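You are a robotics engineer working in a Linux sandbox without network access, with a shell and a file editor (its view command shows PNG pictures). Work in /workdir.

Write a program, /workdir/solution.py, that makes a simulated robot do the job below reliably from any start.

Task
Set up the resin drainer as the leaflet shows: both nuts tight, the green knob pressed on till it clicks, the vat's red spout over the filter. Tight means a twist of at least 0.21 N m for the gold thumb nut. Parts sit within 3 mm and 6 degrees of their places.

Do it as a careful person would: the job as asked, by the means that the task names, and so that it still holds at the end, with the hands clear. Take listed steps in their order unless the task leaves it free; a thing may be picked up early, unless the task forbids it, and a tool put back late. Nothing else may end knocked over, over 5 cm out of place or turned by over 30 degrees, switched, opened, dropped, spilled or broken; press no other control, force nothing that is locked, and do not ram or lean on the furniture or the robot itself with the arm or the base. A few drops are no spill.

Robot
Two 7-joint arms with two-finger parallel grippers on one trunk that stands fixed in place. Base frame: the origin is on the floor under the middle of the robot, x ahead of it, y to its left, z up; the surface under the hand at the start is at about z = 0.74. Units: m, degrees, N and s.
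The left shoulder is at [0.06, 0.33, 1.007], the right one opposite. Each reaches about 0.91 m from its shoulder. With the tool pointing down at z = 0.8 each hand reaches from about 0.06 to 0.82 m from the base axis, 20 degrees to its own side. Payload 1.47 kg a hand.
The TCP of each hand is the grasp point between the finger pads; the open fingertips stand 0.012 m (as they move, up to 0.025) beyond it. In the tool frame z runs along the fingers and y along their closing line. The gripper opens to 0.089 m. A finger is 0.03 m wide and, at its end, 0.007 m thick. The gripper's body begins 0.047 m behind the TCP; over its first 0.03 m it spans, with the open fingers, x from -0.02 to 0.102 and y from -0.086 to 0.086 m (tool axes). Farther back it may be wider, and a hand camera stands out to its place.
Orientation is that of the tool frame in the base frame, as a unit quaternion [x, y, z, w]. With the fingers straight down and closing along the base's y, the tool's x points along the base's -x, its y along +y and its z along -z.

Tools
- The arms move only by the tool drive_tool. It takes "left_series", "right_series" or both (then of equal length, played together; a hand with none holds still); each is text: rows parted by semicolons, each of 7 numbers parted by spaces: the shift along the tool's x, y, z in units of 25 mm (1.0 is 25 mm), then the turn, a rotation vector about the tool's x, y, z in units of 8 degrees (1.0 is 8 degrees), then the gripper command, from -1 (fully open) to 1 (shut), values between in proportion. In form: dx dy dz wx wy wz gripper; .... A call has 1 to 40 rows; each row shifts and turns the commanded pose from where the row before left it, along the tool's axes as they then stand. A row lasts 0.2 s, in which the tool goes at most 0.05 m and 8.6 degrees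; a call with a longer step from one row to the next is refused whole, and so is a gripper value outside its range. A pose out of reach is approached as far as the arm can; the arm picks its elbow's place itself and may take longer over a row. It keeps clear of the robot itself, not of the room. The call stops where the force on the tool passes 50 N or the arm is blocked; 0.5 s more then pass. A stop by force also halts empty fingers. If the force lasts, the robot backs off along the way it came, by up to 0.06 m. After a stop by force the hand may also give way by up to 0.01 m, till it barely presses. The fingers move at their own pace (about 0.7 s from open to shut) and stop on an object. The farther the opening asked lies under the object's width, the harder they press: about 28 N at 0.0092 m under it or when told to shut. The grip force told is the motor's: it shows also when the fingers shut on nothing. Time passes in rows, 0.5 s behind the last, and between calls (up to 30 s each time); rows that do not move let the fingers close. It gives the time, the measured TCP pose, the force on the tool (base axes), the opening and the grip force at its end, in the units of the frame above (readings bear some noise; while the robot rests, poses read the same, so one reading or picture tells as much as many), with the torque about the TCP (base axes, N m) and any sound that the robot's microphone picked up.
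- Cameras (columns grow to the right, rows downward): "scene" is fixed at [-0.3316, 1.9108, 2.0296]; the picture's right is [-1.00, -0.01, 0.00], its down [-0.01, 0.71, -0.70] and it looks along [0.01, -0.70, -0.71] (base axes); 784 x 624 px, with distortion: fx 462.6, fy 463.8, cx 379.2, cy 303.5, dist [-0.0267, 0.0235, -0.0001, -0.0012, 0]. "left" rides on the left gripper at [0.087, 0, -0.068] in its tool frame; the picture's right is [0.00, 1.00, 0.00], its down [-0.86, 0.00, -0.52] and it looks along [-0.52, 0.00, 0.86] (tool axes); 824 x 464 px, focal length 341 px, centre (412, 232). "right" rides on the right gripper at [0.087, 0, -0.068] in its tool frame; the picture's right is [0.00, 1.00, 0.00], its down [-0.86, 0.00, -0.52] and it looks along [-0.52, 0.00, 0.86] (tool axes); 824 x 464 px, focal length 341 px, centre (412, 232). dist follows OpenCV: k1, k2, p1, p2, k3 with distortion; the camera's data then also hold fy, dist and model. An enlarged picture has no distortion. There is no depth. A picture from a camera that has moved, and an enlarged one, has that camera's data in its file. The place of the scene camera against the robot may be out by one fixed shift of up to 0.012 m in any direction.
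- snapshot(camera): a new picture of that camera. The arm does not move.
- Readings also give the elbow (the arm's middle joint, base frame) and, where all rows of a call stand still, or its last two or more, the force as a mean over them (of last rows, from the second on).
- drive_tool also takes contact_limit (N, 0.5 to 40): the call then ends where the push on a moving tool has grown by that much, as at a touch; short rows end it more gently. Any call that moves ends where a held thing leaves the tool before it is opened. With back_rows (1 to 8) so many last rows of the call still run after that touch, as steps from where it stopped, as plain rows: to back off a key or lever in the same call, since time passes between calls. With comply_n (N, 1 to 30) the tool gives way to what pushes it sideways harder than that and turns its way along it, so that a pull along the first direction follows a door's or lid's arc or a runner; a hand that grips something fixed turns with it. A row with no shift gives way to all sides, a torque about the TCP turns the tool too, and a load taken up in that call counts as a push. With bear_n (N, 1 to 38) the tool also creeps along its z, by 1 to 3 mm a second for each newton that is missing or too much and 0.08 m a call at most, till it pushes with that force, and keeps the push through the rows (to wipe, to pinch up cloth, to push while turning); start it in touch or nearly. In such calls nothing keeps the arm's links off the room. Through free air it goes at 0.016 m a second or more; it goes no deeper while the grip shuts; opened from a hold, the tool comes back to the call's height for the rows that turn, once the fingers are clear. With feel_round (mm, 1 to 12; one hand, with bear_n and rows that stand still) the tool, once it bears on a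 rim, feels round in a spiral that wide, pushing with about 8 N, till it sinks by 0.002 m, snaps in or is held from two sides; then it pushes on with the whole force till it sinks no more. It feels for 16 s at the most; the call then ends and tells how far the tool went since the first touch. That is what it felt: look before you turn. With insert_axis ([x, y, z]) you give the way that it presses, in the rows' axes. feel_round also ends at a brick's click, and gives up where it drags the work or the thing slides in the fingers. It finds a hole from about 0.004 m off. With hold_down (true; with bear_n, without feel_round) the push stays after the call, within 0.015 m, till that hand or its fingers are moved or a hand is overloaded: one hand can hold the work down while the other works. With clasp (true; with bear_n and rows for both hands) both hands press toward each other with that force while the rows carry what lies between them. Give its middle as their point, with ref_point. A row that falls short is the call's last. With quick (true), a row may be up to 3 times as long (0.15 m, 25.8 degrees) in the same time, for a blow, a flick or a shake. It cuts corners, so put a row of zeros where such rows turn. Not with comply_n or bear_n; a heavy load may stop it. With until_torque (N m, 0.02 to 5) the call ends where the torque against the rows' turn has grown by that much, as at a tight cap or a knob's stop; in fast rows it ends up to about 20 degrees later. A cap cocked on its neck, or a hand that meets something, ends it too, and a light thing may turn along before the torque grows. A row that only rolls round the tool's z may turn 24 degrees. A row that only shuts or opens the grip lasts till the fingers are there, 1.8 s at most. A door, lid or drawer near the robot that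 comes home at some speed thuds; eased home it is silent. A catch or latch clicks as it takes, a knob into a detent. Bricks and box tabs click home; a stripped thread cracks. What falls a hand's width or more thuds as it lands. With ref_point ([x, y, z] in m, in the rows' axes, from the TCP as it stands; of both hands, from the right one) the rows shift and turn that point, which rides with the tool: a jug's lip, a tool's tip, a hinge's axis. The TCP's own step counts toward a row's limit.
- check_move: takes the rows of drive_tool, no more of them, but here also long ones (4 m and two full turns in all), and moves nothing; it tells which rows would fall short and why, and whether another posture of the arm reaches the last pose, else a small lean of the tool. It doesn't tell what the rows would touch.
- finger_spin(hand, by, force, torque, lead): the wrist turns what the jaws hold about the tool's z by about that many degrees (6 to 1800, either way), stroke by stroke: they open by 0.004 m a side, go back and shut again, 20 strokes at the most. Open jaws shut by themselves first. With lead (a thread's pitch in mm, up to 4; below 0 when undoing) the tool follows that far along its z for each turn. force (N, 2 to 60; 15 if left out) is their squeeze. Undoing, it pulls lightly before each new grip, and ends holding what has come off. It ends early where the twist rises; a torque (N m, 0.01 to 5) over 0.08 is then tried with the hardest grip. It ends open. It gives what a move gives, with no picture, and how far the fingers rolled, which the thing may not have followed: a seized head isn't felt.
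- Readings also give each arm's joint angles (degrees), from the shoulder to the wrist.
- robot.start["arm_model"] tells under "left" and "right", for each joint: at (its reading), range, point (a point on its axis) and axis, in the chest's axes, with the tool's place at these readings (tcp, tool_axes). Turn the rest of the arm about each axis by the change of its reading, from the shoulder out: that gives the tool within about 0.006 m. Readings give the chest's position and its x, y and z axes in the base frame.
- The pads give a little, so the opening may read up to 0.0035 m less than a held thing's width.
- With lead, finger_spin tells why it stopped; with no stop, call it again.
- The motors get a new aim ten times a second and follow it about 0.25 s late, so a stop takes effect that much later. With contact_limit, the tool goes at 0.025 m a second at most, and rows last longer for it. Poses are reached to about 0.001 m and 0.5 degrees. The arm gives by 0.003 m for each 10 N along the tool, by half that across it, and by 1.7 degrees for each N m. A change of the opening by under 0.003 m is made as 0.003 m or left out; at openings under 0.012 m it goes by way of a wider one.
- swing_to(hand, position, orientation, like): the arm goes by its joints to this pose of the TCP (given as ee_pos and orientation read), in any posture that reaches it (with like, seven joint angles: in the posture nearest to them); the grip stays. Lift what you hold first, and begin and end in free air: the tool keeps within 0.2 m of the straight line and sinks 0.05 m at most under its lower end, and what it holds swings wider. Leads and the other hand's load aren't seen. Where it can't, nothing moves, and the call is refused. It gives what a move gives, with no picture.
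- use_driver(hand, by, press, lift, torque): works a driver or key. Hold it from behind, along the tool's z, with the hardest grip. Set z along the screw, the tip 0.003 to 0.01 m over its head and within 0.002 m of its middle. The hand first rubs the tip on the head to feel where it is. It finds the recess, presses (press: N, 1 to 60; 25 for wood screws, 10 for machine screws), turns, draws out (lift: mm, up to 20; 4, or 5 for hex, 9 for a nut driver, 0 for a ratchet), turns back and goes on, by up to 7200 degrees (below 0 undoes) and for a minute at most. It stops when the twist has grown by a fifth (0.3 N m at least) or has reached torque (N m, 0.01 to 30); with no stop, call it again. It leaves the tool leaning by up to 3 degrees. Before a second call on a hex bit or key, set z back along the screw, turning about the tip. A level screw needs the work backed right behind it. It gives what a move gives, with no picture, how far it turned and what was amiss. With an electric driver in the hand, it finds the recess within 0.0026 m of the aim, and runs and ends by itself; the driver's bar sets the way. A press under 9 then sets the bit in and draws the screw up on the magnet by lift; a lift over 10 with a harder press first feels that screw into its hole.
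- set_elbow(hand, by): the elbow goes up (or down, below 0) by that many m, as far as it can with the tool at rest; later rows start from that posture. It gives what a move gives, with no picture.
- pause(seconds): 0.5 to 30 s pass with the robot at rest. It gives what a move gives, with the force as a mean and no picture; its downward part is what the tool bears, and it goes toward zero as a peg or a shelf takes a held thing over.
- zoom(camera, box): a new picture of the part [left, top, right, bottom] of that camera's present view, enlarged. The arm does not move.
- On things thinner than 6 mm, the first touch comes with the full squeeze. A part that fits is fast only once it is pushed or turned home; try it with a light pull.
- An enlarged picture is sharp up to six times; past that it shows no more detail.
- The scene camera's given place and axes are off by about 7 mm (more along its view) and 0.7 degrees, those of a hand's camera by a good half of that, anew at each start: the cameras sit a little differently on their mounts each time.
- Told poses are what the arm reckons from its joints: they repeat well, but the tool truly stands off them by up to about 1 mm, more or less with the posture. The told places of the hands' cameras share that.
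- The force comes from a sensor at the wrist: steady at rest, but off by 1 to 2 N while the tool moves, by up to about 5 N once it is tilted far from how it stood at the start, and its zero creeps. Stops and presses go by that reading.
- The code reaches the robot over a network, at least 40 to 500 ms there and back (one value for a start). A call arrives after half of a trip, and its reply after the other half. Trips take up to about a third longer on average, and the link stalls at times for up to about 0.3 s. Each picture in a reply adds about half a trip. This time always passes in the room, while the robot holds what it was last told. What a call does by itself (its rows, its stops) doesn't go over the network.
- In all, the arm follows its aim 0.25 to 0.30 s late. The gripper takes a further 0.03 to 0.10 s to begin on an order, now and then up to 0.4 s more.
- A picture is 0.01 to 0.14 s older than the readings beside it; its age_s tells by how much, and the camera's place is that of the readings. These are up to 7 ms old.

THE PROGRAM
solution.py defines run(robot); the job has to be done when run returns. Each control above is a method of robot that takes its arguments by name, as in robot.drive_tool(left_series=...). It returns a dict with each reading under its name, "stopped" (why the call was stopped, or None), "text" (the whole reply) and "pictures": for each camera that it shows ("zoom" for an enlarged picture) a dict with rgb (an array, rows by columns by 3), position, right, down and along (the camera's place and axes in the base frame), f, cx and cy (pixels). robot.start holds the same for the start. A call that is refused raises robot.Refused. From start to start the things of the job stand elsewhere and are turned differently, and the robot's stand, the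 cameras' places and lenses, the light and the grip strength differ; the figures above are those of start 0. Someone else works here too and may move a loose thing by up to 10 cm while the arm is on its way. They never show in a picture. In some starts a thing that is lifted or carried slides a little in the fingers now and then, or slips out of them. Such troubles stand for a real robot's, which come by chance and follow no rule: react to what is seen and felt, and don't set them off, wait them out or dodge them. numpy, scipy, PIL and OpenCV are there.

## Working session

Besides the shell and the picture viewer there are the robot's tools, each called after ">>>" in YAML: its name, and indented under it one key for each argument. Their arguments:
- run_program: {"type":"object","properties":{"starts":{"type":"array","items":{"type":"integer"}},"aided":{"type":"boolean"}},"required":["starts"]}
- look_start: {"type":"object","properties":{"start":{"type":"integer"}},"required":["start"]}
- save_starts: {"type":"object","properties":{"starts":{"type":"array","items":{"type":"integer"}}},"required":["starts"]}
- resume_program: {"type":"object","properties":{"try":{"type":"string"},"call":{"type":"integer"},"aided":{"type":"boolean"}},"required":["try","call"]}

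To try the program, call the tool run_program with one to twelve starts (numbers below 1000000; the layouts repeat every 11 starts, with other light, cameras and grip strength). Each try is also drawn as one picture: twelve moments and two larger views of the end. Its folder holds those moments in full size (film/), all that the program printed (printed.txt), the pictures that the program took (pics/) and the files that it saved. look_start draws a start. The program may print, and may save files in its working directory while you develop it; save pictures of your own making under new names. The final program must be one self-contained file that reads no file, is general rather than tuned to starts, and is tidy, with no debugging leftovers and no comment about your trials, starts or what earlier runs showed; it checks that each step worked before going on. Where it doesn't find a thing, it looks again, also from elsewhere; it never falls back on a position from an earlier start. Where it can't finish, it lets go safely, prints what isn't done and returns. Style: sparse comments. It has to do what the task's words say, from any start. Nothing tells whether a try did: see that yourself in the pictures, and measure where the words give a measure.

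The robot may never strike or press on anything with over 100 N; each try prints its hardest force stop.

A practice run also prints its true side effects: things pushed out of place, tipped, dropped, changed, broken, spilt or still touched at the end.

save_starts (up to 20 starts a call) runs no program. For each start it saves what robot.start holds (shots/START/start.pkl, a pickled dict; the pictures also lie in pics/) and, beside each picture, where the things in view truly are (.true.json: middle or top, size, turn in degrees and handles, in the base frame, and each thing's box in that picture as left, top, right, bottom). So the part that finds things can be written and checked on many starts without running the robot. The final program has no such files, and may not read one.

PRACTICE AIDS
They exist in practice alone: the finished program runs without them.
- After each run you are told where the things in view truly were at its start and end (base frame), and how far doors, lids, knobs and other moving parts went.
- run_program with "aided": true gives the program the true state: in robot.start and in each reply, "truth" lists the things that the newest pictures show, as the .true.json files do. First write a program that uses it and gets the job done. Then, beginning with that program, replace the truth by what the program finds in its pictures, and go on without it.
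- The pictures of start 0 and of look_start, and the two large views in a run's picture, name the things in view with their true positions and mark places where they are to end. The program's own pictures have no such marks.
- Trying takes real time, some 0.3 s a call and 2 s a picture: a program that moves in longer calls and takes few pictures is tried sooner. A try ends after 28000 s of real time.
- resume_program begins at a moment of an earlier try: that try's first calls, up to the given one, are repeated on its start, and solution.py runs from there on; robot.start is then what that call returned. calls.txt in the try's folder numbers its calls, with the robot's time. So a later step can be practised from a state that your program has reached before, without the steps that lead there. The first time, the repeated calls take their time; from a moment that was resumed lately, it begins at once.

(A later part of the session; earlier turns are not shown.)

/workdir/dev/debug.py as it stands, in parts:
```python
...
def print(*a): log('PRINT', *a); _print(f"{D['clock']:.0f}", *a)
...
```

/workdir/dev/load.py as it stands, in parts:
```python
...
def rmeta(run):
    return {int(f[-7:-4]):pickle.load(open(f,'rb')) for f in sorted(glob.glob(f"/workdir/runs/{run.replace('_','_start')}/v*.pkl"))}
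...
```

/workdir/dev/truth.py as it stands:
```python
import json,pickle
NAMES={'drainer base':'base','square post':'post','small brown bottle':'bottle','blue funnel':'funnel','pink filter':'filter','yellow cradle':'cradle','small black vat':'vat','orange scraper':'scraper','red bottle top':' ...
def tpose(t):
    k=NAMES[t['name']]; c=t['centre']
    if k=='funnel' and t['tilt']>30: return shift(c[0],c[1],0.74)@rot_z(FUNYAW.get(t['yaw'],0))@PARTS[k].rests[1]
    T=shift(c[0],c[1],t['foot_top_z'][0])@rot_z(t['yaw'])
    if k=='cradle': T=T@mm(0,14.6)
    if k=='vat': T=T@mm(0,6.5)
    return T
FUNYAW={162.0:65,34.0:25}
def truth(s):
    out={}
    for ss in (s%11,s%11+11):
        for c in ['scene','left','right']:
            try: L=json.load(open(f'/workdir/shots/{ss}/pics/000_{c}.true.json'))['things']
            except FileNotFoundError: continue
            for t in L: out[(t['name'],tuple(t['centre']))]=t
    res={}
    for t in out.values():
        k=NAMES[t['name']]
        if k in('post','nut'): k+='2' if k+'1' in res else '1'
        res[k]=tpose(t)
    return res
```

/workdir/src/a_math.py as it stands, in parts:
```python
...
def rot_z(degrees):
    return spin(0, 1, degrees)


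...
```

View /workdir/runs/042_start112/film.png

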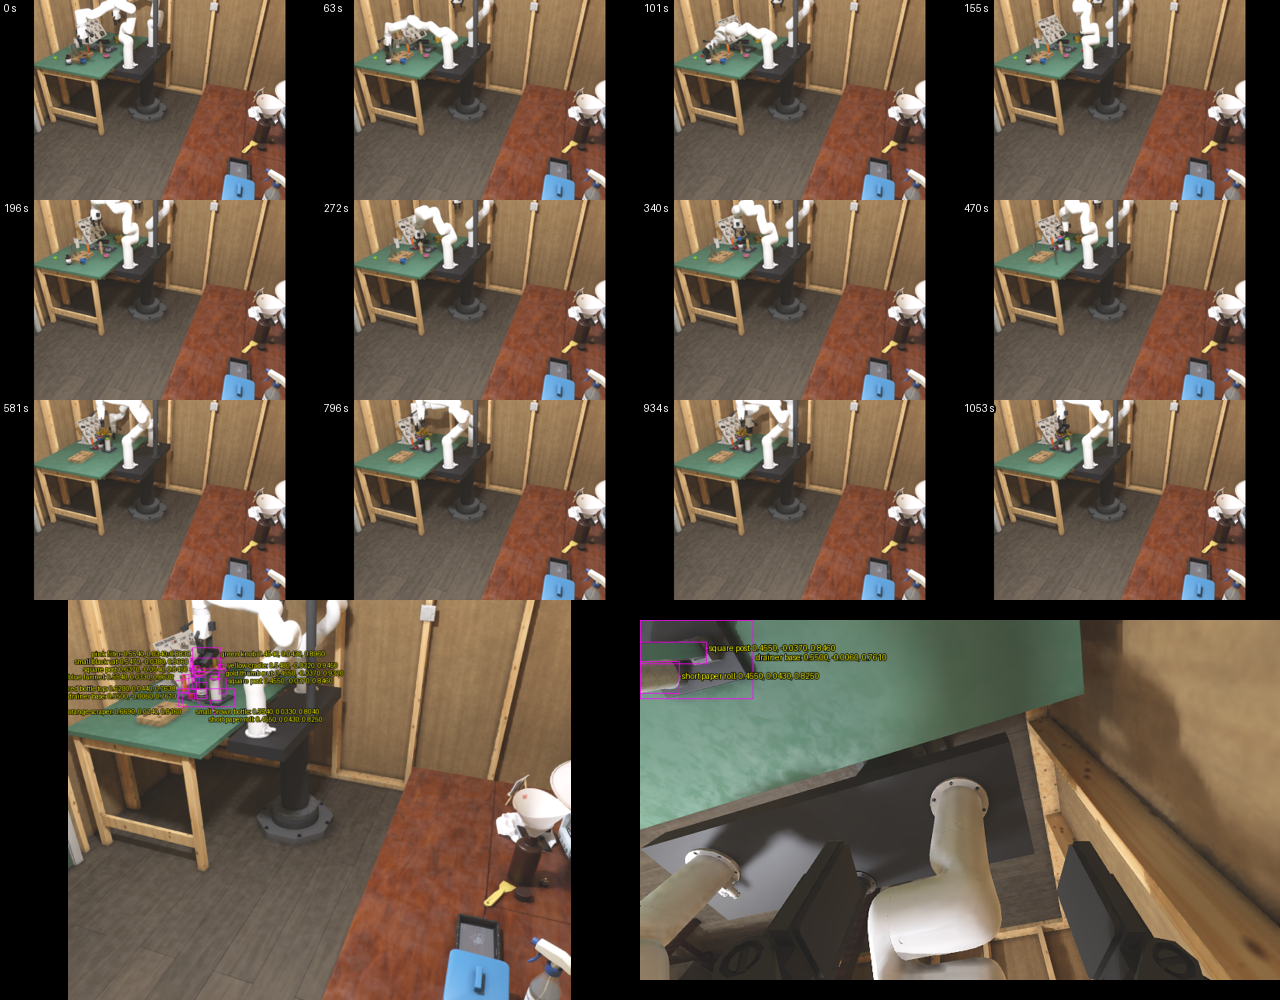

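View /tmp/m.png

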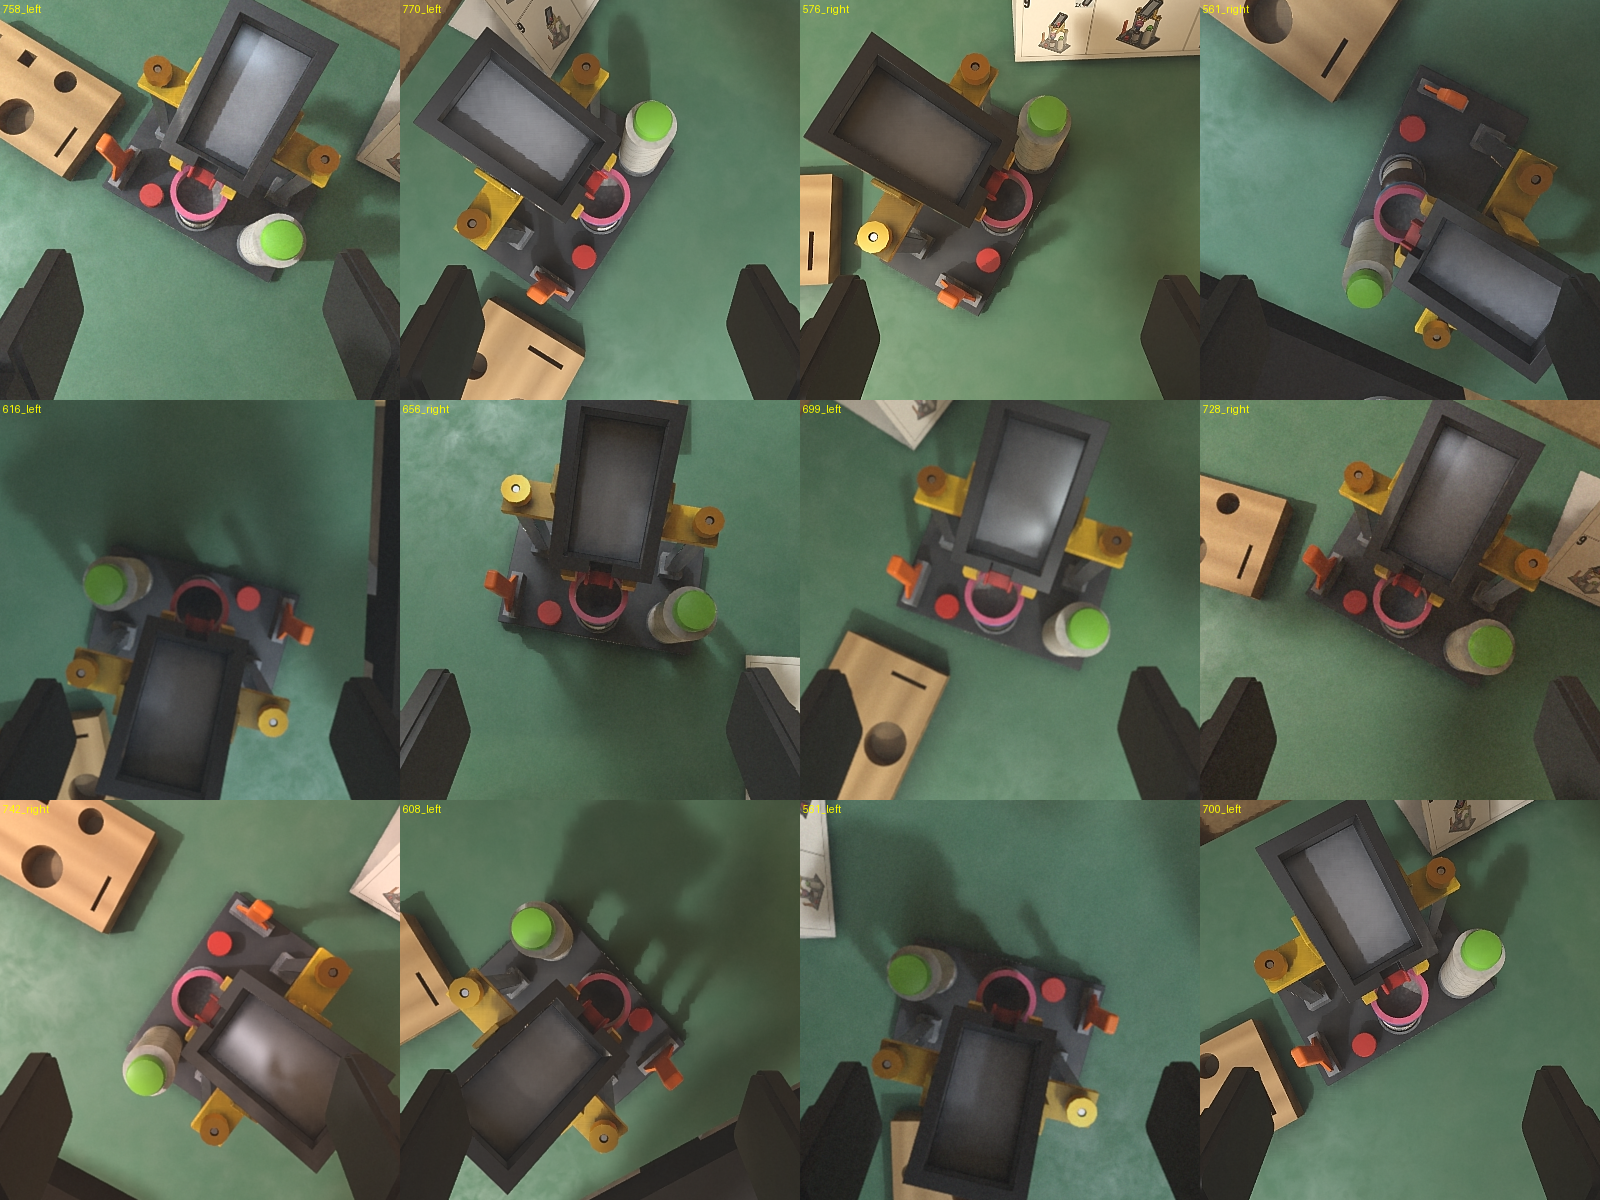

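```bash
cd /workdir && cat dev/load.py | cut -c1-240 | head -30; ls runs/037_start93 | grep -v '^v[0-9]' | head -20; sed -n 1,200p dev/debug.py | cut -c1-200 | head -70
```

```text
import glob,sys,pickle,time
for _f in sorted(glob.glob('/workdir/src/[a-y]_*.py')): exec(compile(open(_f).read(),_f,'exec'))
np.set_printoptions(precision=3,suppress=True,linewidth=170)
def savei(n,im): cv2.imwrite(n,np.ascontiguousarray(im[...,::-1]))
def start(s): return pickle.load(open(f'/workdir/shots/{s}/start.pkl','rb'))
exec(open('/workdir/dev/truth.py').read())
L0={h:Lens() for h in HANDS}
def lview(f,lens=None):
    d=pickle.load(open(f,'rb')); t=d['told']
    if lens is None:
        lens=Lens(); lens.mount=d['mount']; lens.green=d.get('green',np.log(np.array([95,125,100.])).astype('f4'))
    v=View(dict(rgb=d['rgb'],position=t[:3,3],right=t[:3,0],down=t[:3,1],along=t[:3,2],f=d['f'],cx=d['centre'][0]+.5,cy=d['centre'][1]+.5),lens,d['tool'],d['opening'],d.get('arm',np.zeros((0,4)))); v.hand=d['hand']; v.opening=d['opening']
    return v
def overlay(v,bodies,box=None,k=3,gain=1.4):
    box=box or (0,0,824,464); im=cv2.resize(np.clip(v.rgb[box[1]:box[3],box[0]:box[2]]*gain,0,255).astype('u1'),None,fx=k,fy=k,interpolation=cv2.INTER_CUBIC)
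    for i,(m,p) in enumerate(bodies):
        o=Outline(v,m,p,bodies[:i]+bodies[i+1:],150)
        for u in (v.project(apply(p,o.local))[0]-box[:2]+.5)*k-.5: cv2.circle(im,(int(round(u[0])),int(round(u[1]))),1 if k>1.2 else 0,(255,255,0) if i%2 else (0,255,255),-1)
    return im
def tposes(L):
    res={}
    for t in L:
        k=NAMES[t['name']]
        if k in('post','nut'): k+='2' if k+'1' in res else '1'
        res[k]=tpose(t)
    return res
def survey(s,run='011'):
    d=pickle.load(open(f'/workdir/runs/{run}_start{s}/survey.pkl','rb')); lens={h:Lens() for h in HANDS}; vs=[]; seen={}
    for v in d['views']:
        h=v['hand']; st=v['state']
calls.txt
film
film.png
log.txt
pics
printed.txt
solution.py
import pickle, time, traceback, functools, json
np.set_printoptions(precision=2, suppress=True, linewidth=220)
LOG = open('log.txt', 'a'); D = dict(clock=0, n=0, pic=0, depth=0, job=None, truth=[], t0=time.time())
_print = print
def log(*a): _print(f"{D['clock']:6.1f}", ' ' * D['depth'], *a, file=LOG, flush=True)
def print(*a): log('PRINT', *a); _print(f"{D['clock']:.0f}", *a)
NAMES = {'drainer base':'base','square post':'post','small brown bottle':'bottle','blue funnel':'funnel','pink filter':'filter','yellow cradle':'cradle','small black vat':'vat','orange scraper':'scrap
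def vs_truth(name, pose):
    p = apply(pose, part(name).mesh.points); c = middle(name, pose)
    ts = [t for t in D['truth'] if NAMES.get(t['name']) == kind(name)]
    if not ts: return ''
    t = min(ts, key=lambda t: np.linalg.norm(np.array(t['centre']) - c))
    return f"T{((c - t['centre']) * 1000).round(1)} tilt {lean(pose):.1f}/{t['tilt']}" + ('' if part(name).round else f" yaw {wrap((heading(pose) - t['yaw']) * part(name).symmetry) / part(name).symmet
def dd(a, b, name):
    return f"d{((middle(name, b) - middle(name, a)) * 1000).round(1)} {np.degrees(np.linalg.norm(turn_between(a, b))):.1f}deg"
_call = Rig.call
def call(self, name, **k):
    r = _call(self, name, **k); D['clock'] = r.get('clock', D['clock']); D['n'] += 1
    if 'truth' in r and r.get('pictures'): D['truth'] = r['truth']
    h = k.get('hand') or k.get('camera') or ('left' if 'left_series' in k else 'right')
    if name not in ('snapshot', 'zoom'):
        rows = k.get(h + '_series', '').count(';') + 1; o = {a: b for a, b in k.items() if a in ('contact_limit', 'until_torque')}
        log(f"#{D['n']}", name[:5], h[0], rows if name == 'drive_tool' else '', o or '', 'p', (np.array(r[h + '_ee_pos']) * 1000).round(1), 'F', r[h + '_ft_force'], 'M', r[h + '_moment'], 'w', round(r
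            'q', np.array(r[h + '_joint angles']).round().astype(int).tolist() if name == 'swing_to' or 'until_torque' in k else '', ('STOP ' + r['stopped'][:110]) if r.get('stopped') else '', ('HEARD
    return r
Rig.call = call
_view = Rig.view
def view(self, hand, picture):
    v = _view(self, hand, picture); D['pic'] += 1; v.id, v.hand, v.opening, v.call = D['pic'], hand, self.opening(hand), D['n']; return v
Rig.view = view
def keep(v, tag):
    j = D['job']; bodies = j.world.bodies('leaflet') + v.screens[1:]
    im = np.clip(v.rgb * 1.25, 0, 255).astype('u1')
    for i, (m, p) in enumerate(bodies):
        if v.faces(m, p):
            o = Outline(v, m, p, bodies[:i] + bodies[i + 1:], 90)
            for u in v.project(apply(p, o.local))[0]: cv2.circle(im, (int(round(u[0])), int(round(u[1]))), 1, (255, 255, 0) if i >= len(j.world.bodies('leaflet')) else (0, 255, 255), -1)
    cv2.imwrite(f'v{v.id:03d}_{tag}.jpg', im[..., ::-1], [1, 85])
    pickle.dump(dict(call=v.call, told=v.told, f=v.f, centre=v.centre, hand=v.hand, tool=v.tool, opening=v.opening, arm=v.arm, mount=v.lens.mount, green=v.lens.green, poses=dict(j.world.poses), placed
                     held=j.held and (j.held.name, j.held.pose, part(j.held.name).grips.index(j.held.grip)), gripped=j.held and j.held.gripped, truth=D['truth'], joints={h: j.rig.joints(h) for h in HA
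def trace(cls, name, before=None, after=None):
    f = getattr(cls, name)
    def g(self, *a, **k):
        if isinstance(self, Worker): D['job'] = self
        if before: log('>', name, before(self, *a, **k)); D['depth'] += 1
        t = time.process_time()
        try: r = f(self, *a, **k)
        finally:
            if before: D['depth'] -= 1
        if after:
            s = after(self, r, *a, **k)
            if s is not None: log('<', name, s, f'[{time.process_time() - t:.0f}s]' if time.process_time() - t > 2 else '')
        return r
    setattr(cls, name, g)
def desc(t): return 'None' if not t else f"{t.name} {t.pick.hand[0]} g{part(t.name).grips.index(t.pick.grip)}({t.pick.grip.tilt}) {t.pick.cost:.1f}+{t.put.cost:.1f}={t.cost:.1f} {sorted(t.blockers) or
for n in ('install', 'set_aside', 'screw', 'search'): trace(Job, n, lambda s, name, *a, **k: '==== ' + name)
for n in ('press_knob', 'put_away', 'insert', 'set_down', 'finish', 'release', 'abandon'): trace(Job, n, lambda s, *a, **k: '==')
trace(Job, 'fetch', lambda s, t, *a: desc(t))
trace(Job, 'survey', lambda s: '', lambda s, r: (sorted(s.world.lost), [np.r_[l.mount[:3, 3] * 1000, np.degrees(turn_between(np.eye(4), l.mount))].round(1).tolist() for l in s.rig.lens.values()], s.wo
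trace(Job, 'lower', None, lambda s, r, goal, *a: f"height {r * 1000:.1f} off {((s.rig.tool(s.held.hand) @ s.held.pose - goal)[:2, 3] * 1000).round(1)}")
trace(Job, 'tighten', None, lambda s, r, *a: r)
trace(Job, 'confirm', None, lambda s, r, hand, name: f"{name} seat {dd(s.world.seat(name), s.world.poses[name], name)}")
trace(Tactics, 'wrench', None, lambda s, r, name: r[0] and (r[0].hand, r[0].grip.tilt, r[1]))
trace(World, 'find', None, lambda s, r, name, *a, **k: f"{name} {r:.2f} " + (f"{middle(name, s.poses[name]).round(3)} on {s.on.get(name)}{' ASKEW' * bool(s.askew.get(name))} {D.pop('jd', '')} {vs_trut
trace(Rig, 'circle', None, lambda s, r, h, c, *a, **k: f"{r[0]:.1f} {r[1]} twist {s.twist_about(h, c):.3f}")
_sup = Guess.support; _tint = tint
def support(self, *a): r = _sup(self, *a); D.setdefault('sup', []).append(round(float(r), 2)); D['npts'] = sum(len(o.local) for o in self.outlines); return r
def tint(*a): D['tint'] = r = _tint(*a); return r
Guess.support = support
_evi = Guess.evidence
```

```bash
cd /workdir && export OMP_NUM_THREADS=1 && cat > /tmp/marg.py <<'E'
exec(open('/workdir/dev/load.py').read())
import collections
out=collections.defaultdict(list)
for run in [f'037_{s}' for s in range(84,96)]+[f'038_{s}' for s in (96,97,100,101,102,103)]:
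    try: M=rmeta(run)
    except Exception as e: print(run,'no meta',e); continue
    last={}
    for k in sorted(M):
        for t in M[k]['truth']: last[NAMES.get(t['name'])]=t
    b=last['base']; R=rot_z(b['yaw'])[:3,:3]
    for n,nom in (('scraper',(-118,-40)),('roll',(100,-40)),('spindle',(100,-40))):
        t=last[n]; p=R.T@(np.array(t['centre'])-b['centre'])*1000
        out[n].append((round(p[0]-nom[0],1),round(p[1]-nom[1],1),t['tilt']))
print(b)
for n,a in out.items(): print(n,[tuple(float(x) for x in v) for v in a])
E
python3 /tmp/marg.py 2>&1 | cut -c1-900; grep -h "< tighten" runs/037_start*/log.txt | awk '{print $NF}' | tr -d '()' | tr '\n' ' ' | cut -c1-900
```

```text
{'name': 'drainer base', 'centre': [0.55, 0.09, 0.761], 'size': [0.28, 0.16, 0.042], 'yaw': -14.0, 'tilt': 0, 'foot_top_z': [0.74, 0.782]}
scraper [(-0.5, 0.8, 0.0), (-0.0, -0.9, 0.0), (0.3, 0.2, 0.0), (-1.2, 1.7, 1.0), (2.2, -0.5, 2.0), (2.3, 0.0, 3.0), (-0.0, 0.6, 0.0), (-1.9, 1.0, 1.0), (2.3, -0.2, 2.0), (-2.0, -0.0, 2.0), (-0.5, -0.4, 0.0), (-2.7, 0.7, 3.0), (-0.9, 0.2, 0.0), (1.0, 1.4, 0.0), (0.3, 0.0, 0.0), (-1.1, 1.5, 2.0), (2.3, 1.0, 3.0), (0.8, 1.5, 0.0)]
roll [(-0.1, -0.9, 0.0), (-0.1, 0.1, 0.0), (0.9, -0.3, 0.0), (0.5, -0.2, 0.0), (-1.4, 0.3, 0.0), (-0.7, 0.3, 0.0), (0.9, -0.4, 0.0), (-0.5, -0.4, 0.0), (-0.1, -1.1, 0.0), (0.0, -0.0, 0.0), (1.0, -0.0, 0.0), (-1.0, -1.4, 0.0), (-0.2, -0.9, 0.0), (0.6, 0.7, 0.0), (-0.7, 1.3, 0.0), (-0.2, 0.5, 0.0), (-0.3, 0.6, 0.0), (0.6, 0.2, 0.0)]
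spindle [(-0.1, -0.9, 0.0), (-0.1, 0.1, 0.0), (-0.1, -0.5, 0.0), (0.5, -0.2, 0.0), (-0.2, 1.1, 0.0), (0.3, 1.2, 0.0), (-0.1, -0.4, 0.0), (-0.5, -0.4, 0.0), (-0.3, -0.1, 0.0), (0.0, -0.0, 0.0), (1.0, 0.9, 0.0), (-0.1, -0.9, 0.0), (-0.2, -0.9, 0.0), (0.6, 0.7, 0.0), (-0.7, 1.3, 0.0), (-0.1, -0.4, 0.0), (-0.5, -0.4, 0.0), (-0.3, -0.1, 0.0)]
np.float640.3298518425088562 np.float640.3598425513612534 np.float640.3096071668623273 np.float640.2898302881709238 np.float640.3098038174254866 np.float640.3601722062553376 np.float640.2899678702496866 np.float640.2733306356812973 np.float640.2899218119696703 np.float640.3012544561578301 np.float645.051663225979011e-05 np.float640.3112323740026282 np.float640.32001712472431293 np.float640.4001051417195049 np.float640.33022411453194656 np.float640.28994024907516625 np.float640.32911474417853315 np.float640.321016355495249 np.float640.3396070073128766 np.float640.28993169720626155 np.float640.08017384892397314 np.float640.3731881253177244 np.float640.3105722707120018 np.float640.3020522494961003 np.float640.299876259381072 np.float640.3101947664959605 
```

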